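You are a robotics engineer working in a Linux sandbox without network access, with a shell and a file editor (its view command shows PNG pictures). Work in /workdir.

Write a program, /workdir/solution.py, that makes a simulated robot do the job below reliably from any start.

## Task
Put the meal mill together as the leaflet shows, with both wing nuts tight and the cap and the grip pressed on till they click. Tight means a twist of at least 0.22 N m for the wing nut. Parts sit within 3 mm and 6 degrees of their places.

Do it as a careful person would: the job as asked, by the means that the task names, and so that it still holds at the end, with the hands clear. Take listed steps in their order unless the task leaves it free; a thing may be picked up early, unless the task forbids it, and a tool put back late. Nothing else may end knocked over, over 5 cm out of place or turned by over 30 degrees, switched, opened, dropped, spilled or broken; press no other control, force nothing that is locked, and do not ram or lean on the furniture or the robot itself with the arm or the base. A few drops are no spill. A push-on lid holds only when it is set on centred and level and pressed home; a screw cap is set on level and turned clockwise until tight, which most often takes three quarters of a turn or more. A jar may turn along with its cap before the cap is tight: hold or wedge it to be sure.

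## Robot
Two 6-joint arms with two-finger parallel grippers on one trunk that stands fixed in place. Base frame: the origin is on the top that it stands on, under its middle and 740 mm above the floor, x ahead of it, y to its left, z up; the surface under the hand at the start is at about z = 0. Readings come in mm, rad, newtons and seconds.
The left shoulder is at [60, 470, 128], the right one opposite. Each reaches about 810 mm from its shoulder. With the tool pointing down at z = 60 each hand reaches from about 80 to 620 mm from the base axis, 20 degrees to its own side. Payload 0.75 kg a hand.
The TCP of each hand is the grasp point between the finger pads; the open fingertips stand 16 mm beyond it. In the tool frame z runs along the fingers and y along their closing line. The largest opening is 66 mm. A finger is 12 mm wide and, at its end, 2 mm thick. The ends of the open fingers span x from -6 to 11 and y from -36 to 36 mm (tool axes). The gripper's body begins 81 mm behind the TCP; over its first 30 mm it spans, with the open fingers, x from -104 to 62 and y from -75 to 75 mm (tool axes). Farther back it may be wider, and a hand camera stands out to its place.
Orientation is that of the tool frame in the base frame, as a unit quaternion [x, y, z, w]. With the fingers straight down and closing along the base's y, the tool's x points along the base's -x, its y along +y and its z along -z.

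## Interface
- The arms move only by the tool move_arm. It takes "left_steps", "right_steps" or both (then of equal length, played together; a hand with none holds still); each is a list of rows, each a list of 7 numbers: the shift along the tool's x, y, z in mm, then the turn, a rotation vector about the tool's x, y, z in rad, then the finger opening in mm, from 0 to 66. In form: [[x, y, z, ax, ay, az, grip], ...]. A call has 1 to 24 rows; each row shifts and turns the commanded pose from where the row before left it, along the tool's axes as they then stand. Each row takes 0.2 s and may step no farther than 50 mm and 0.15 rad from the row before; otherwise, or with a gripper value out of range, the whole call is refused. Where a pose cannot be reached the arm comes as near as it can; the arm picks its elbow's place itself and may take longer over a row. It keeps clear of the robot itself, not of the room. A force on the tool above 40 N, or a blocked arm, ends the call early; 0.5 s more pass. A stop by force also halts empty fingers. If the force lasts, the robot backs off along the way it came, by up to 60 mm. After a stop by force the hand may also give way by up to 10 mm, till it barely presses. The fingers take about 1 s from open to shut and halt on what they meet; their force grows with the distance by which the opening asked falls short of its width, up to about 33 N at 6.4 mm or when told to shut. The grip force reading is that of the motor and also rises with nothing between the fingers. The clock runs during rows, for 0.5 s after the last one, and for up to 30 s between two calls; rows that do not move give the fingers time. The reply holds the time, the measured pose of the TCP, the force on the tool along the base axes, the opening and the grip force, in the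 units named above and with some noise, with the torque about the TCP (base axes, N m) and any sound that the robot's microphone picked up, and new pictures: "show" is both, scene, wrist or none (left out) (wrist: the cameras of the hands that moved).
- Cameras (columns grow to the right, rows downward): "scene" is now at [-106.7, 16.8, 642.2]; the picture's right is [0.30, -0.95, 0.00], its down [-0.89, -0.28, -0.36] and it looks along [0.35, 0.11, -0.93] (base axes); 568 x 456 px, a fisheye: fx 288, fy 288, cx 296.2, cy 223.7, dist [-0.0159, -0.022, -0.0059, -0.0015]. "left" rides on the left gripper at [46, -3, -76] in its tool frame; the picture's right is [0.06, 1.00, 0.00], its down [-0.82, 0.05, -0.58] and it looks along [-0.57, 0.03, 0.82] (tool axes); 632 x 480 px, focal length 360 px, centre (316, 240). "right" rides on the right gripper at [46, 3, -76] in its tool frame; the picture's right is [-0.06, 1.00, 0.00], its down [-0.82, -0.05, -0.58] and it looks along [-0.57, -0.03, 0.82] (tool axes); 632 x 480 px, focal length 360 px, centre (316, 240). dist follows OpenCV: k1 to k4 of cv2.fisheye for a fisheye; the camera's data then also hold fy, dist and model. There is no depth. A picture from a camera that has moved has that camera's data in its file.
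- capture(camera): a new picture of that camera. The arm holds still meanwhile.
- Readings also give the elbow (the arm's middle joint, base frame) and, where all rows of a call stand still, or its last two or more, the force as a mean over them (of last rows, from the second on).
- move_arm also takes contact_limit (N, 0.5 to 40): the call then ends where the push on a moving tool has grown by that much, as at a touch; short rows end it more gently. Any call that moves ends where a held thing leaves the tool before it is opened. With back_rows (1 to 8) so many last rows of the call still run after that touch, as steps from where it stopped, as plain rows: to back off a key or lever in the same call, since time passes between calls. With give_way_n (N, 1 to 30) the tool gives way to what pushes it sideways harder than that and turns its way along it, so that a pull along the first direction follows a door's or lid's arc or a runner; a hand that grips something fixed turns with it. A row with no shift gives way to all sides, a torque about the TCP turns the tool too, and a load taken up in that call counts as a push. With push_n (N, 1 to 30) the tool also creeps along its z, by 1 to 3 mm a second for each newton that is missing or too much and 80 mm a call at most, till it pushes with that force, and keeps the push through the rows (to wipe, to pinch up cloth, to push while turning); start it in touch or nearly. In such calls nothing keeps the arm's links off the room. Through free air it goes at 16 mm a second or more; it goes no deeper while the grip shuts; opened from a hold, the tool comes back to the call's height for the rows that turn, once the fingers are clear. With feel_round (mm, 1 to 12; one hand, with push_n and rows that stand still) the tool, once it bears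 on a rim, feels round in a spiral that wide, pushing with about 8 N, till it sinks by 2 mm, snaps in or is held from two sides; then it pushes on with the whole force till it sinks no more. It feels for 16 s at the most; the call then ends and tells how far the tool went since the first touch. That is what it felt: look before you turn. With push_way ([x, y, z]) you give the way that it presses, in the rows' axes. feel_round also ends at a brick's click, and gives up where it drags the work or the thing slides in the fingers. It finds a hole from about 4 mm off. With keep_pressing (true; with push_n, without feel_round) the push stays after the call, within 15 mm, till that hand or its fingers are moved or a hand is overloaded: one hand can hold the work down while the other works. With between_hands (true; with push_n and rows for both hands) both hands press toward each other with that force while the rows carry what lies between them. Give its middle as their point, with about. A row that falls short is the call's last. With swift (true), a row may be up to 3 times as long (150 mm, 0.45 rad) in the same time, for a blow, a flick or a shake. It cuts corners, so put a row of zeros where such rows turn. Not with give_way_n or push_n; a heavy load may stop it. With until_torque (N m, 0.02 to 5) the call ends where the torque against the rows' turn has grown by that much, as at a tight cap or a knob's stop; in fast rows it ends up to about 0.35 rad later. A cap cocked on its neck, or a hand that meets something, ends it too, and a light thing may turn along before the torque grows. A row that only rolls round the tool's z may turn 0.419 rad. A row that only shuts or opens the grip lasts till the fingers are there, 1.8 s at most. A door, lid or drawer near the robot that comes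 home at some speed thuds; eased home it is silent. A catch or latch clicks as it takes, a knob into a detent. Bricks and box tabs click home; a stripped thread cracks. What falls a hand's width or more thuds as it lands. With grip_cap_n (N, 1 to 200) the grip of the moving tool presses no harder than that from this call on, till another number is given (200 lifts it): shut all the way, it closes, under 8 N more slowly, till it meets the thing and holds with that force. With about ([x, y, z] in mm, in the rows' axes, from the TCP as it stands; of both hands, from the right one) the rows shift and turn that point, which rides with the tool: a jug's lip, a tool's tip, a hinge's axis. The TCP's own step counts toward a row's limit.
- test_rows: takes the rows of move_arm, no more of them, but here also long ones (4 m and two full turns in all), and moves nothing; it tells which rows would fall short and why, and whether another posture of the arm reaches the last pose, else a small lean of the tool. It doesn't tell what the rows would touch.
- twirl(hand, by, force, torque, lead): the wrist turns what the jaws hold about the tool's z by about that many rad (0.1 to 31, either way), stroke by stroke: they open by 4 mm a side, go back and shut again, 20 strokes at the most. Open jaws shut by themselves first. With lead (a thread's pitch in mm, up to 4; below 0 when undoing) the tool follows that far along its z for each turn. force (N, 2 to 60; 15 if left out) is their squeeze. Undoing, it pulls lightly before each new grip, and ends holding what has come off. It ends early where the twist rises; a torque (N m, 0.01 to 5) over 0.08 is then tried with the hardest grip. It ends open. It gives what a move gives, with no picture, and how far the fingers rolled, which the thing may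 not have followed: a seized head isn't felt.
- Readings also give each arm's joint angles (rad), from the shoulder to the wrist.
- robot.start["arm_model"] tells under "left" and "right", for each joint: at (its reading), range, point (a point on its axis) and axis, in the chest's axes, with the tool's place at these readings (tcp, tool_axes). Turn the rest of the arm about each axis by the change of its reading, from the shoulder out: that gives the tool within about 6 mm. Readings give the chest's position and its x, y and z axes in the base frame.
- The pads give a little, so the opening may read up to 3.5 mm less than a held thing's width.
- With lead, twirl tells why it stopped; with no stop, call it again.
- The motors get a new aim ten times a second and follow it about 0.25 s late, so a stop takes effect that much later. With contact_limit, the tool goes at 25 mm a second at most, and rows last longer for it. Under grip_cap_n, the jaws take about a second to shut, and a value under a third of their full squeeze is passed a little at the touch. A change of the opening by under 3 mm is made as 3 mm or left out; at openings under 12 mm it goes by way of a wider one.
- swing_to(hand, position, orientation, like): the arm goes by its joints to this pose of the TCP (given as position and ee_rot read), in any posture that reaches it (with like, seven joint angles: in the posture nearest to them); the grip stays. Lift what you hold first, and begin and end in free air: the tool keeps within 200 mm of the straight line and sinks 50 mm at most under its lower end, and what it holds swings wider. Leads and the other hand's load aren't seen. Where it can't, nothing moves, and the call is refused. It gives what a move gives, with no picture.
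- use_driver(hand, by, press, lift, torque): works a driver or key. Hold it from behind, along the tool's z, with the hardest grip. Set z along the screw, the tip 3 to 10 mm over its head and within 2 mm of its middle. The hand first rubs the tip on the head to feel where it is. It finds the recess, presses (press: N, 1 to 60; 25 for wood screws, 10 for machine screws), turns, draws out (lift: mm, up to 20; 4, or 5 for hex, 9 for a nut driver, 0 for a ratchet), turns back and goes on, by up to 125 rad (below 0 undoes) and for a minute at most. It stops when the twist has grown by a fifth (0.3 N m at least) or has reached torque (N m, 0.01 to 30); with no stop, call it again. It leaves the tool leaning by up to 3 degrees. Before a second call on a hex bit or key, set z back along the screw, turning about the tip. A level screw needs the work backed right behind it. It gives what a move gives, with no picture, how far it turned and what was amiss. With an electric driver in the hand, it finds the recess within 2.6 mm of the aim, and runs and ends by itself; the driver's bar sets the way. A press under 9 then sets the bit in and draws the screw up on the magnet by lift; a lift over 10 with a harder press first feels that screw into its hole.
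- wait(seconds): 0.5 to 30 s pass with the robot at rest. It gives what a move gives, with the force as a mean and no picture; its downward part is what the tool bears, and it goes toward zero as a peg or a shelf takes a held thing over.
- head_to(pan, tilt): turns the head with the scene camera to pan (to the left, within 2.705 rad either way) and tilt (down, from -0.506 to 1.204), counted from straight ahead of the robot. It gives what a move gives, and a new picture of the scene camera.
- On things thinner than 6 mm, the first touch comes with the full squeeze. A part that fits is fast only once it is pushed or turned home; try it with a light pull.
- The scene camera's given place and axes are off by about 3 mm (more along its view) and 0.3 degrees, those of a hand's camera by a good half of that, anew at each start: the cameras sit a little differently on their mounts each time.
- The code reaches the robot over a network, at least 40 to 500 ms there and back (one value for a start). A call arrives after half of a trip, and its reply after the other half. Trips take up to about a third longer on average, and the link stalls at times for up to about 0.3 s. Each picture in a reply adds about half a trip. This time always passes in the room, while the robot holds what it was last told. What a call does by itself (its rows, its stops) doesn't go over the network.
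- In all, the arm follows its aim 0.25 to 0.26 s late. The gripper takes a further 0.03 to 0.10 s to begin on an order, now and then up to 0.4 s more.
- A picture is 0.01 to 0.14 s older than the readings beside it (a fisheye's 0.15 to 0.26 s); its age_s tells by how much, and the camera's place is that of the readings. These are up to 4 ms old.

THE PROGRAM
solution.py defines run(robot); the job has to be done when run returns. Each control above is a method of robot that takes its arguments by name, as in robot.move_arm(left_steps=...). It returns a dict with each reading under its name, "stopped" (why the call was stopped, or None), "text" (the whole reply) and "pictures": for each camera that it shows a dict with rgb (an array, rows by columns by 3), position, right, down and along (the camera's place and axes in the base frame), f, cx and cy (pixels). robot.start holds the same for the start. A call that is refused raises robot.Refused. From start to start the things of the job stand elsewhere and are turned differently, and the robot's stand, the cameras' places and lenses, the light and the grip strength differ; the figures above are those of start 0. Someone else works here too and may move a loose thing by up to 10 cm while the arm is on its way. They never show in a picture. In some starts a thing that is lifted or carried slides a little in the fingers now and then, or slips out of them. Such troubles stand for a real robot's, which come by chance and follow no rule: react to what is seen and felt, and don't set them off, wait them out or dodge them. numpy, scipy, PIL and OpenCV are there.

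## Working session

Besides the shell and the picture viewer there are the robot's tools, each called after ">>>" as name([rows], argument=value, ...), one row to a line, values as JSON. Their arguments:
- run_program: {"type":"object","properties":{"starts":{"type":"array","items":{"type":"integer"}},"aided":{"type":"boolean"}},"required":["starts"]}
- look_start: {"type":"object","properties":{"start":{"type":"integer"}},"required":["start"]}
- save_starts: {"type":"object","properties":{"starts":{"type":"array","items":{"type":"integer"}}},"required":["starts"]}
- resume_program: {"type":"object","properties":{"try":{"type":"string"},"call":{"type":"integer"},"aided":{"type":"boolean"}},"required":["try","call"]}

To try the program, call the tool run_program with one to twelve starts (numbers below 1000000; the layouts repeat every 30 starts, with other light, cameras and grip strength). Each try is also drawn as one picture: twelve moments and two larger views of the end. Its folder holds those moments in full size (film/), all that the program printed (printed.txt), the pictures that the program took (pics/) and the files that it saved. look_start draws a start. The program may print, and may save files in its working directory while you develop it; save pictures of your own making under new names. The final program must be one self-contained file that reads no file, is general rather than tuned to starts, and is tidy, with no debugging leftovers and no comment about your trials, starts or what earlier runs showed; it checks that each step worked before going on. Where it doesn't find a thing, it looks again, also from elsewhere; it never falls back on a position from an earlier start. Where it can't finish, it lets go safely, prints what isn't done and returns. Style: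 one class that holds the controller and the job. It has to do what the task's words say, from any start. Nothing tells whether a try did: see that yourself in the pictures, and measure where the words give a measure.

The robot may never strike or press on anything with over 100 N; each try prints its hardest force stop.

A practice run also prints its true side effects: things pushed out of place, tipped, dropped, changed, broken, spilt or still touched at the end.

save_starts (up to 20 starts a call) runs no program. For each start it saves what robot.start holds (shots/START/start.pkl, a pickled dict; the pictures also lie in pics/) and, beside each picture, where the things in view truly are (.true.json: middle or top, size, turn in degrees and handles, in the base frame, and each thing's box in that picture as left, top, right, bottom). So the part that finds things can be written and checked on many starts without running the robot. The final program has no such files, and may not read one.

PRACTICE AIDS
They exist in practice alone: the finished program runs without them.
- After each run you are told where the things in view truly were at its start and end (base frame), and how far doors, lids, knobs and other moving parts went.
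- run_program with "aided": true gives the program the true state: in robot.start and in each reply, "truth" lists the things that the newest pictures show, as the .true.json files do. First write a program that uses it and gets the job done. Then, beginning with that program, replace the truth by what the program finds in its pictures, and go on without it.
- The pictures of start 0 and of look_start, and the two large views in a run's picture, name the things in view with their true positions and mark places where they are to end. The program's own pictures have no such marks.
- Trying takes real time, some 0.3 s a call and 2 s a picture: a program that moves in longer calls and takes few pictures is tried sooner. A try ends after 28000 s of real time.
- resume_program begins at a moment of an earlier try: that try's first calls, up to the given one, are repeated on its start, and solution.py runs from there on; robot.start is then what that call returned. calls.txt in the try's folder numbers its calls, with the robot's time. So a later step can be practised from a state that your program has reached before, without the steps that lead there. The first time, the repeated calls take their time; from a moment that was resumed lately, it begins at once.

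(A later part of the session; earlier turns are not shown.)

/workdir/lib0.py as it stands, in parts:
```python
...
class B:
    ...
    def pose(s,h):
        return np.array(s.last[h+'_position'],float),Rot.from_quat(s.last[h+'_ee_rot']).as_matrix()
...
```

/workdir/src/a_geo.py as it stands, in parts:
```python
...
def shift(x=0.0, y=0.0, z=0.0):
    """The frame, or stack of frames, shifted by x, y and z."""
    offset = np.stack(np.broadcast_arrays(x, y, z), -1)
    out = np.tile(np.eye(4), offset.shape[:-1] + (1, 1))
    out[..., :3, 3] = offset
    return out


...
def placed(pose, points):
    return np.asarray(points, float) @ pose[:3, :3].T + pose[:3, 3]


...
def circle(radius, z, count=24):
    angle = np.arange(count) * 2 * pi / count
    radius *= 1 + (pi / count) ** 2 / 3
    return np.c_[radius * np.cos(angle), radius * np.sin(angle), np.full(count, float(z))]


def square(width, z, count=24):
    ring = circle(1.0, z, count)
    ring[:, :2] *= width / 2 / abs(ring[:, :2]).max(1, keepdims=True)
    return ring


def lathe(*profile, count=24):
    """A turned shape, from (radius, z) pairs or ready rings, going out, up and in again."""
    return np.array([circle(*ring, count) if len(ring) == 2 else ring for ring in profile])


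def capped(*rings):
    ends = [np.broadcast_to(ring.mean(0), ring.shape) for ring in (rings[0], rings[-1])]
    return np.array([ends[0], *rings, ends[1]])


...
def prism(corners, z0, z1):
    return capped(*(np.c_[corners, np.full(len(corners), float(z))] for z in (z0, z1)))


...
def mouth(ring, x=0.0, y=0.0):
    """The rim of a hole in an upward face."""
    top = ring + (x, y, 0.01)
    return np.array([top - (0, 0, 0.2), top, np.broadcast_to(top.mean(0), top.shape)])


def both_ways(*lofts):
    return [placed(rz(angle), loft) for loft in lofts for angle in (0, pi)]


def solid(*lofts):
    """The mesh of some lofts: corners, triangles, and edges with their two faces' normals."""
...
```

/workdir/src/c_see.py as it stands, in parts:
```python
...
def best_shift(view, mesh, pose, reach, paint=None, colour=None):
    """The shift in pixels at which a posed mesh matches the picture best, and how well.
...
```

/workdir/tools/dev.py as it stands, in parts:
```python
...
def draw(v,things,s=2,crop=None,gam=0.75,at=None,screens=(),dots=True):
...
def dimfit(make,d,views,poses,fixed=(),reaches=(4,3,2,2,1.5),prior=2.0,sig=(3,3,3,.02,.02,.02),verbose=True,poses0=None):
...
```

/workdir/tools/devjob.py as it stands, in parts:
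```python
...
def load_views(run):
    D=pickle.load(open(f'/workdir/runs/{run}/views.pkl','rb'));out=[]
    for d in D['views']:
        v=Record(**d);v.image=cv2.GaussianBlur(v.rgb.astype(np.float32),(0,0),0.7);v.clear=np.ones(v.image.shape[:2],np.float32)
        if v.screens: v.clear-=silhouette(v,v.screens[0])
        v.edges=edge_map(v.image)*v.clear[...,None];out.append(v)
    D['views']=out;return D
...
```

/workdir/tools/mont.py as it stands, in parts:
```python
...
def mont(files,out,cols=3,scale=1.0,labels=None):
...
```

View /workdir/view/b.png

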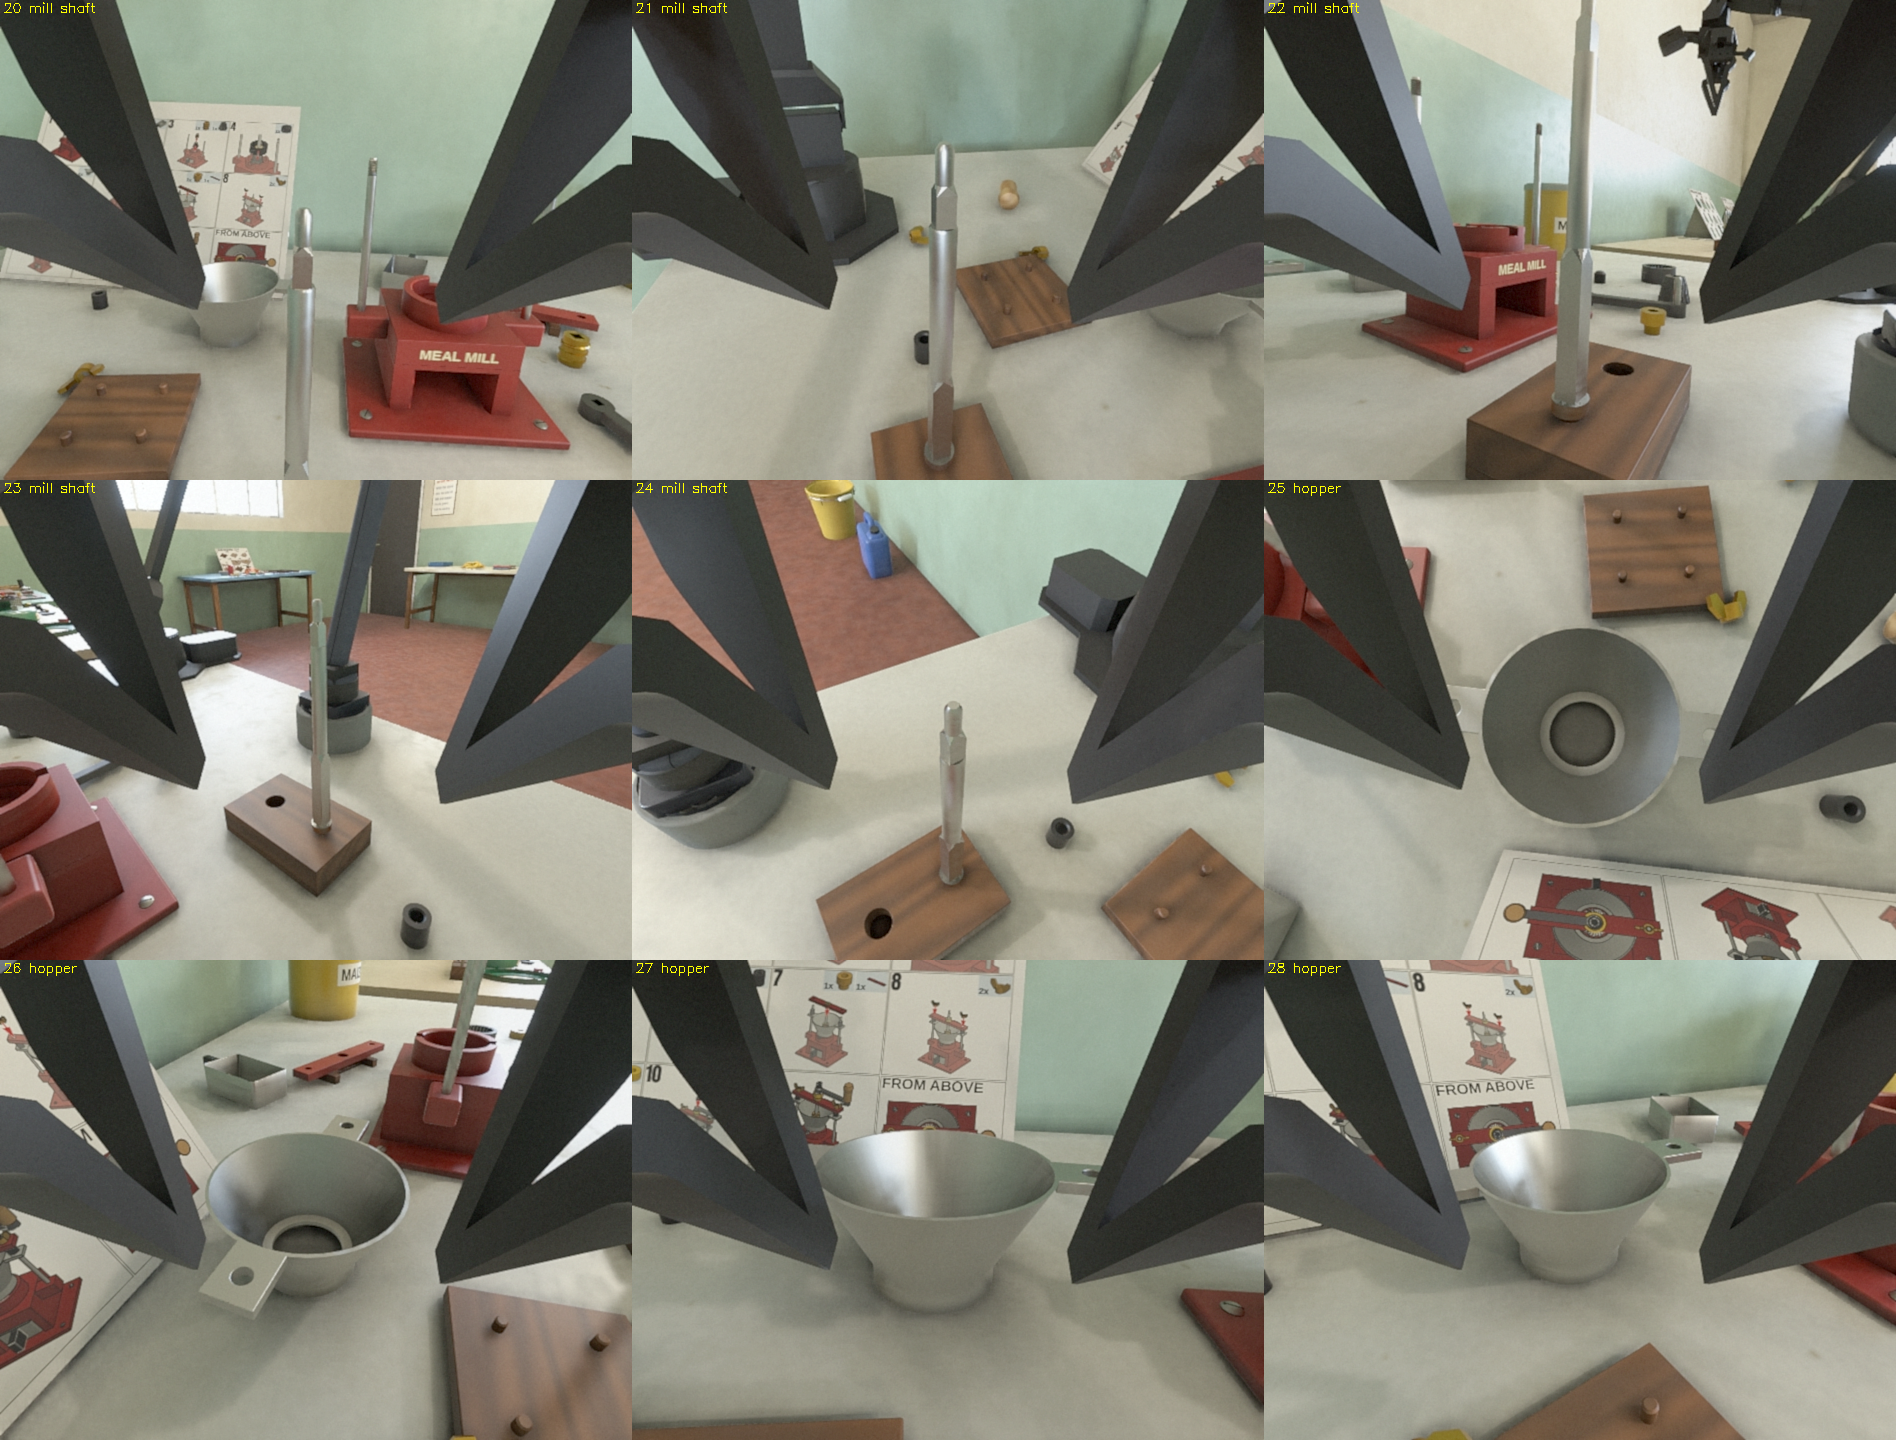

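View /workdir/view/a.png

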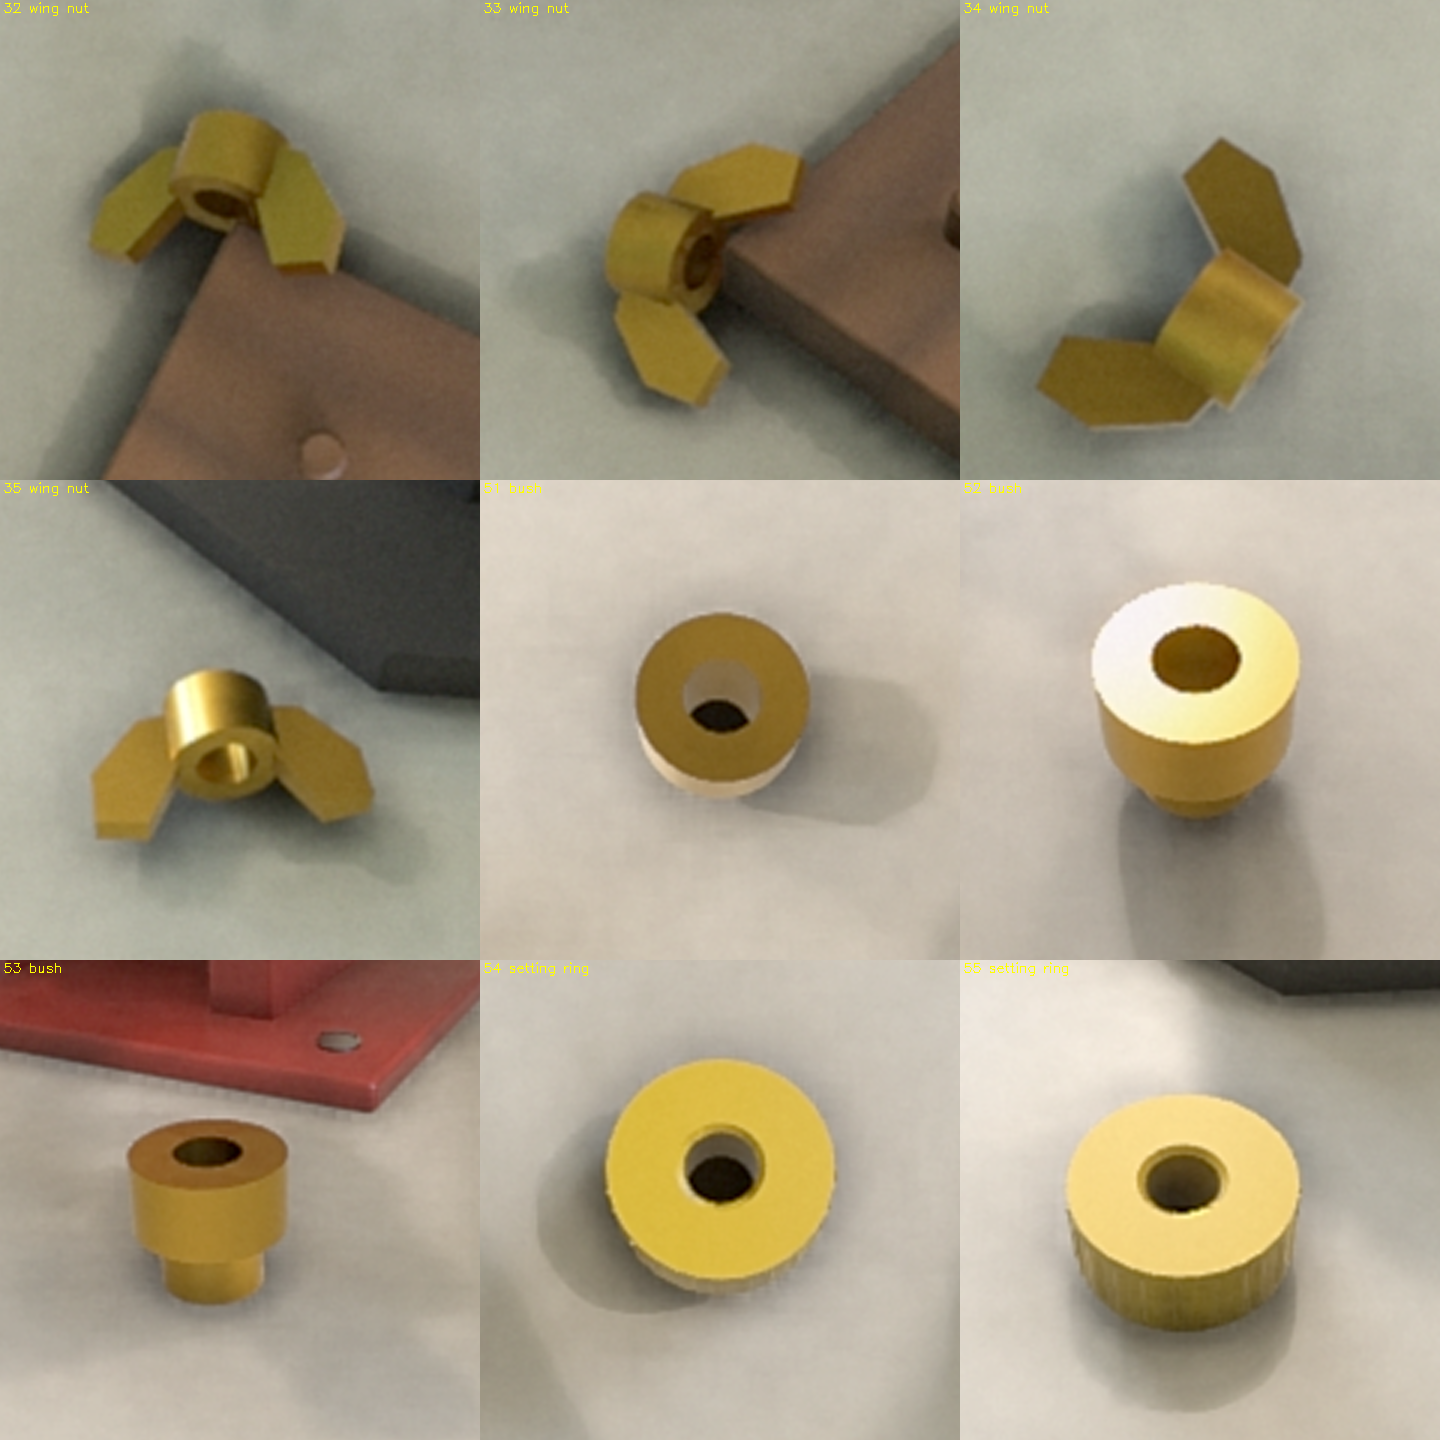

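```bash
cd /workdir && cat > tools/parts1.py <<'E'
from devjob import *
def wing(d):
    poly=[(d.w0,d.z0),(d.w1,d.z1),(d.w2,d.z2),(19,d.z3),(d.w4,21),(d.w0,d.z5)]
    return placed(rx(pi/2),prism(np.array(poly,float),-d.t,d.t))
def sq(w,z,c,n=24):
    "square with corners cut by a circle of radius c"
    r=square(w,z,n);k=norm(r[:,:2],axis=1,keepdims=True);r[:,:2]*=np.minimum(1,c/k);return r
def rrect(x0,x1,y0,y1,z,c):
    return np.array([(x0+c,y0,z),(x1-c,y0,z),(x1,y0+c,z),(x1,y1-c,z),(x1-c,y1,z),(x0+c,y1,z),(x0,y1-c,z),(x0,y0+c,z)],float)
P={
'mill shaft':(dict(cr=8,cz=5,c0=20,s=10,sz=92,sz2=98,r=5,rz=165,q=7,qz=178,qz2=181,t=3,tz=193,tt=2),('c0',),
  lambda d:solid(lathe((0,d.c0),(d.cr,d.c0),(d.cr,d.c0+d.cz),square(d.s,d.c0+d.cz),square(d.s,d.sz),(d.r,d.sz2),(d.r,d.rz),square(d.q,d.rz),square(d.q,d.qz),(d.t,d.qz2),(d.t,d.tz),(d.tt,196),(0,196)))),
'hopper':(dict(sr=32,sz=14,R=58,w=2,ir=30,iz=14,hr=23,ew=14,ez=61,et=66,eh=5.5,ex=88,top=66,e0=56),('ex',),
  lambda d:solid(lathe((d.hr,0),(d.sr,0),(d.sr,d.sz),(d.R,d.top),(d.R-d.w,d.top),(d.ir,d.iz),(d.hr,d.iz),(d.hr,0),count=32),*both_ways(box(d.e0,d.ex,-d.ew,d.ew,d.ez,d.et),mouth(circle(d.eh,d.et),75)))),
'meal pan':(dict(w=29,y1=60,y0=-32,h=34,t=1.5,hw=5,hz0=8,hz1=32,hy=-60,c=2,fl=2),('h','c'),
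  lambda d:solid(capped(rrect(-d.w,d.w,d.y0,d.y1,0,d.c),rrect(-d.w,d.w,d.y0,d.y1,d.h,d.c),rrect(-d.w+d.t,d.w-d.t,d.y0+d.t,d.y1-d.t,d.h,d.c),rrect(-d.w+d.t,d.w-d.t,d.y0+d.t,d.y1-d.t,d.fl,d.c)),box(-d.hw,d.hw,d.hy,d.y0,d.hz0,d.hz1))),
'cone burr':(dict(r0=20,z0=2,r1=11.5,s=10.6),(),lambda d:solid(lathe((0,0),(d.r0,0),(d.r0,d.z0),(d.r1,34),square(d.s,34),square(d.s,0)))),
'ring burr':(dict(r=29,ri=24,lw=5,z0=8,z1=17),(),lambda d:solid(lathe((d.ri,0),(d.r,0),(d.r,28),(d.ri,28),(d.ri,0),count=32),*both_ways(box(-d.lw,d.lw,28.5,36,d.z0,d.z1)))),
'feed worm':(dict(r=11,s=10.6,rt=11),(),lambda d:solid(lathe((0,0),(d.r,0),(d.rt,32),square(d.s,32),square(d.s,0)))),
'spacer':(dict(r=9,ri=5,rc=5.8),(),lambda d:solid(lathe((d.ri,0),(d.r,0),(d.r,20),(d.rc,20),(d.ri,19),(d.ri,0)))),
'bridge':(dict(w=14,hr=5,cr=8.3,l=90,p=75,h=10),('h','p'),lambda d:solid(box(-d.l,d.l,-d.w,d.w,0,d.h),mouth(circle(d.cr,d.h)),*both_ways(mouth(circle(d.hr,d.h),d.p)))),
'bush':(dict(r=12,r0=8,z=10,ri=5.2),(),lambda d:solid(lathe((d.ri,0),(d.r0,0),(d.r0,d.z),(d.r,d.z),(d.r,22),(d.ri,22),(d.ri,0)))),
'setting ring':(dict(r=16,ri=5.3,rc=6.1),(),lambda d:solid(lathe((d.ri,0),(d.r,0),(d.r,14),(d.rc,14),(d.ri,13),(d.ri,0)))),
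'crank':(dict(L=110,hr=12,hz=12,pr=11,pz=12,w=8,z0=1,z1=11,s=7.6,pin=4,tip=2.5),(),lambda d:solid(lathe((0,0),(d.hr,0),(d.hr,d.hz),square(d.s,d.hz),square(d.s,0)),box(8,d.L-7,-d.w,d.w,d.z0,d.z1),lathe((0,0),(d.pr,0),(d.pr,d.pz),(d.pin,d.pz),(d.pin,42),(d.tip,45),(0,45))+(d.L,0,0))),
'wing nut':(dict(r=7.8,h=12,ri=4,w0=6.5,z0=1.5,w1=10,z1=2,w2=17.5,z2=11,z3=19,w4=12.5,z5=11,t=1.6),(),lambda d:solid(lathe((d.ri,0),(d.r,0),(d.r,d.h),(d.ri,d.h),(d.ri,0)),*both_ways(wing(d)))),
'crank grip':(dict(r0=12,r1=12,z1=8,r2=11.5,z2=33,r3=15.5,z3=47,r4=12.5,z4=57,r5=7,ri=4.3),(),lambda d:solid(lathe((0,1),(d.ri,1),(d.ri,0),(d.r0,0),(d.r1,d.z1),(d.r2,d.z2),(d.r3,d.z3),(d.r4,d.z4),(d.r5,60),(0,60)))),
'shaft cap':(dict(r=10,z=15,rt=6),(),lambda d:solid(lathe((0,0),(d.r,0),(d.r,d.z),(d.rt,20),(0,20)))),
}
MID={'mill shaft':(0,0,98),'hopper':(0,0,33),'meal pan':(0,0,17),'cone burr':(0,0,17),'ring burr':(0,0,14),'feed worm':(0,0,16),'spacer':(0,0,10),'bridge':(0,0,5),'bush':(0,0,11),'setting ring':(0,0,7),'crank':(54.5,0,22.5),'wing nut':(0,0,10.5),'crank grip':(0,0,30),'shaft cap':(0,0,10)}
def initial(v,kind,m):
    "pose from the truth, by trying turns and lyings"
    c=v.centre_hint[:3,3];tr=[t for t in (v.truth or []) if t['name']==kind and norm(np.array(t['centre'])-c)<120]
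    if tr: t=min(tr,key=lambda t:norm(np.array(t['centre'])-c));c=np.array(t['centre'])
    yaw=np.arctan2(v.centre_hint[1,0],v.centre_hint[0,0]);lying=kind in('wing nut','crank grip')
    C=[shift(*c)@rz(yaw+a)@(rx(pi/2-(0.05 if 'grip' in kind else 0)) if lying else np.eye(4))@shift(*-np.array(MID[kind])) for a in (np.arange(24)*pi/12 if lying else (0,pi) if kind in('meal pan','crank') else (0,))]
    R=[best_shift(v,m,T,10) for T in C];k=int(np.argmax([r[1] for r in R]));T=C[k]
    return shift(*(v.pose[:3,:2]@R[k][0]*norm(c-v.pose[:3,3])/v.focal))@T
if __name__=='__main__':
    V0=sum((load_views(r)['views'] for r in sys.argv[1].split(',')),[]);ims=[];lab=[]
    for kind in sys.argv[2:] or P:
        d,fixed,make=P[kind];m=make(Record(**d));V=[v for v in V0 if v.tag==kind];T=[initial(v,kind,m) for v in V]
        print(kind);d,T2=dimfit(make,d,V,T,fixed,reaches=(8,6,5,4,3,2,2,1.5),prior=3,sig=(1,1,1,.01,.01,.02) if kind!='wing nut' else (1,1,1,.1,.1,.1))
        m=make(Record(**d))
        for v,t in zip(V,T2):
            s=2 if kind in('mill shaft','hopper','meal pan','bridge','crank') else 4 if kind not in('ring burr','crank grip') else 3
            ims.append(draw(v,[Record(mesh=m,pose=t)],s,(640,640) if s==2 else 480));lab.append(f'{v.n} {kind}')
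    mont(ims,'view/a.png',3 if len(ims)<10 else 4,1,lab)
E
python tools/parts1.py 012_start20 'mill shaft' hopper
```

```text
mill shaft
cr=8.34(0.08) cz=5.67(0.18) s=10.27(0.06) sz=89.05(1.17) sz2=96.63(1.02) r=5.03(0.03) rz=165.49(0.36) q=6.91(0.07) qz=178.71(0.57) qz2=183.14(0.63) t=2.93(0.05) tz=193.38(0.45) tt=1.20(0.30)
fit [0.64 0.73 0.66 0.58 0.66]
hopper
sr=34.02(0.16) sz=11.94(0.49) R=56.78(0.09) w=0.00(0.04) ir=30.64(0.10) iz=12.69(0.32) hr=23.55(0.08) ew=13.47(0.06) ez=61.18(0.31) et=66.18(0.28) eh=4.95(0.09) top=66.94(0.28) e0=56.62(0.15)
fit [0.83 0.71 0.71 0.74]
```

View /workdir/view/a.png

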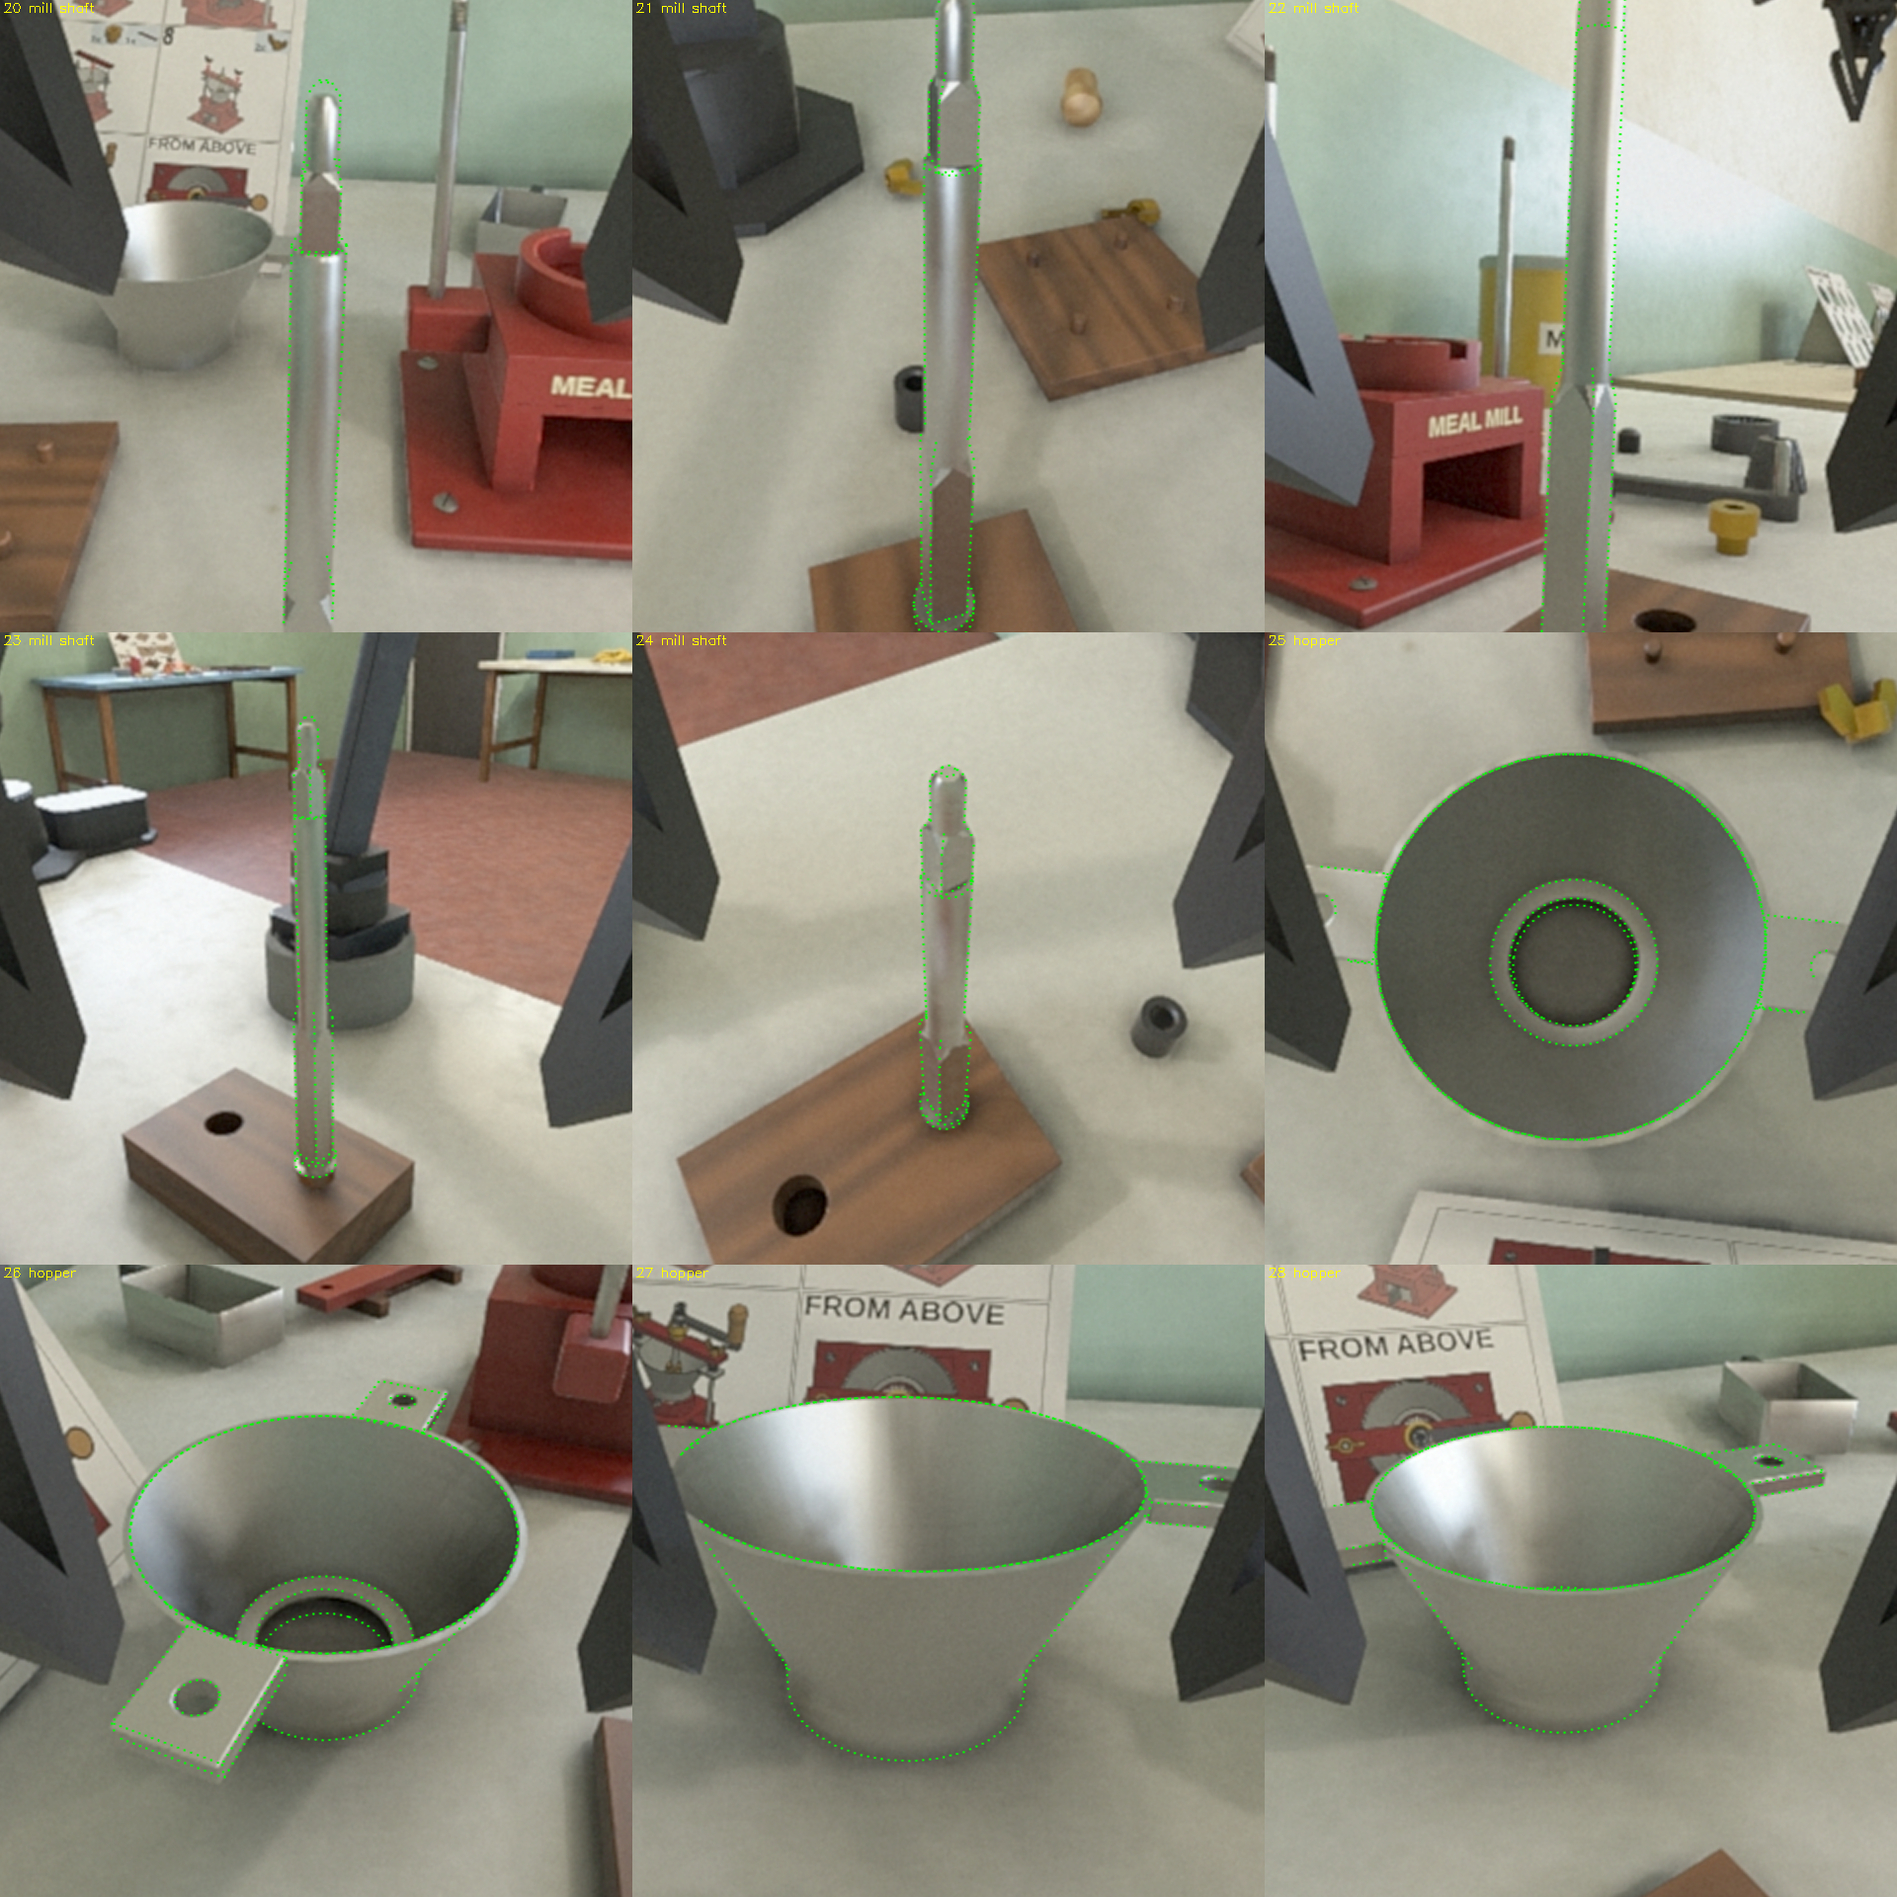

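```bash
cd /workdir; ls; ls src tools runs; wc -l src/* tools/*
```

```text
__pycache__
lib0.py
lib1.py
mill_d.pkl
mills.pkl
pics
ramp_out.pkl
runs
shots
solution.py
src
start0
tools
view
vis1.py
runs:
003_start2
004_start2
005_start2
006_start2
007_start2
008_start12
008_start2
008_start7
009_start2
010_start2
011_start20
011_start5
012_start20
012_start5

src:
a_geo.py
b_models.py
c_see.py
d_job.py

tools:
__pycache__
cal1.py
cal2.py
chk1.py
chk2.py
crop.py
dev.py
devjob.py
dimfit.py
fing.py
fric.py
fric2.py
kin_test.py
mill0.py
mill1.py
mill2.py
mill3.py
mont.py
parts0.py
parts1.py
ramp.py
ramp2.py
rep.py
t1.py
tab.py
v1.py
    214 src/a_geo.py
     49 src/b_models.py
    193 src/c_see.py
    342 src/d_job.py
      0 tools/__pycache__
     13 tools/cal1.py
     33 tools/cal2.py
     14 tools/chk1.py
      9 tools/chk2.py
      9 tools/crop.py
     54 tools/dev.py
     27 tools/devjob.py
     29 tools/dimfit.py
     19 tools/fing.py
     16 tools/fric.py
     13 tools/fric2.py
     13 tools/kin_test.py
     28 tools/mill0.py
     32 tools/mill1.py
     12 tools/mill2.py
      5 tools/mill3.py
     16 tools/mont.py
     35 tools/parts0.py
     47 tools/parts1.py
     10 tools/ramp.py
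     18 tools/ramp2.py
      7 tools/rep.py
      8 tools/t1.py
     11 tools/tab.py
      4 tools/v1.py
   1280 totalwc: tools/__pycache__: Is a directory
```

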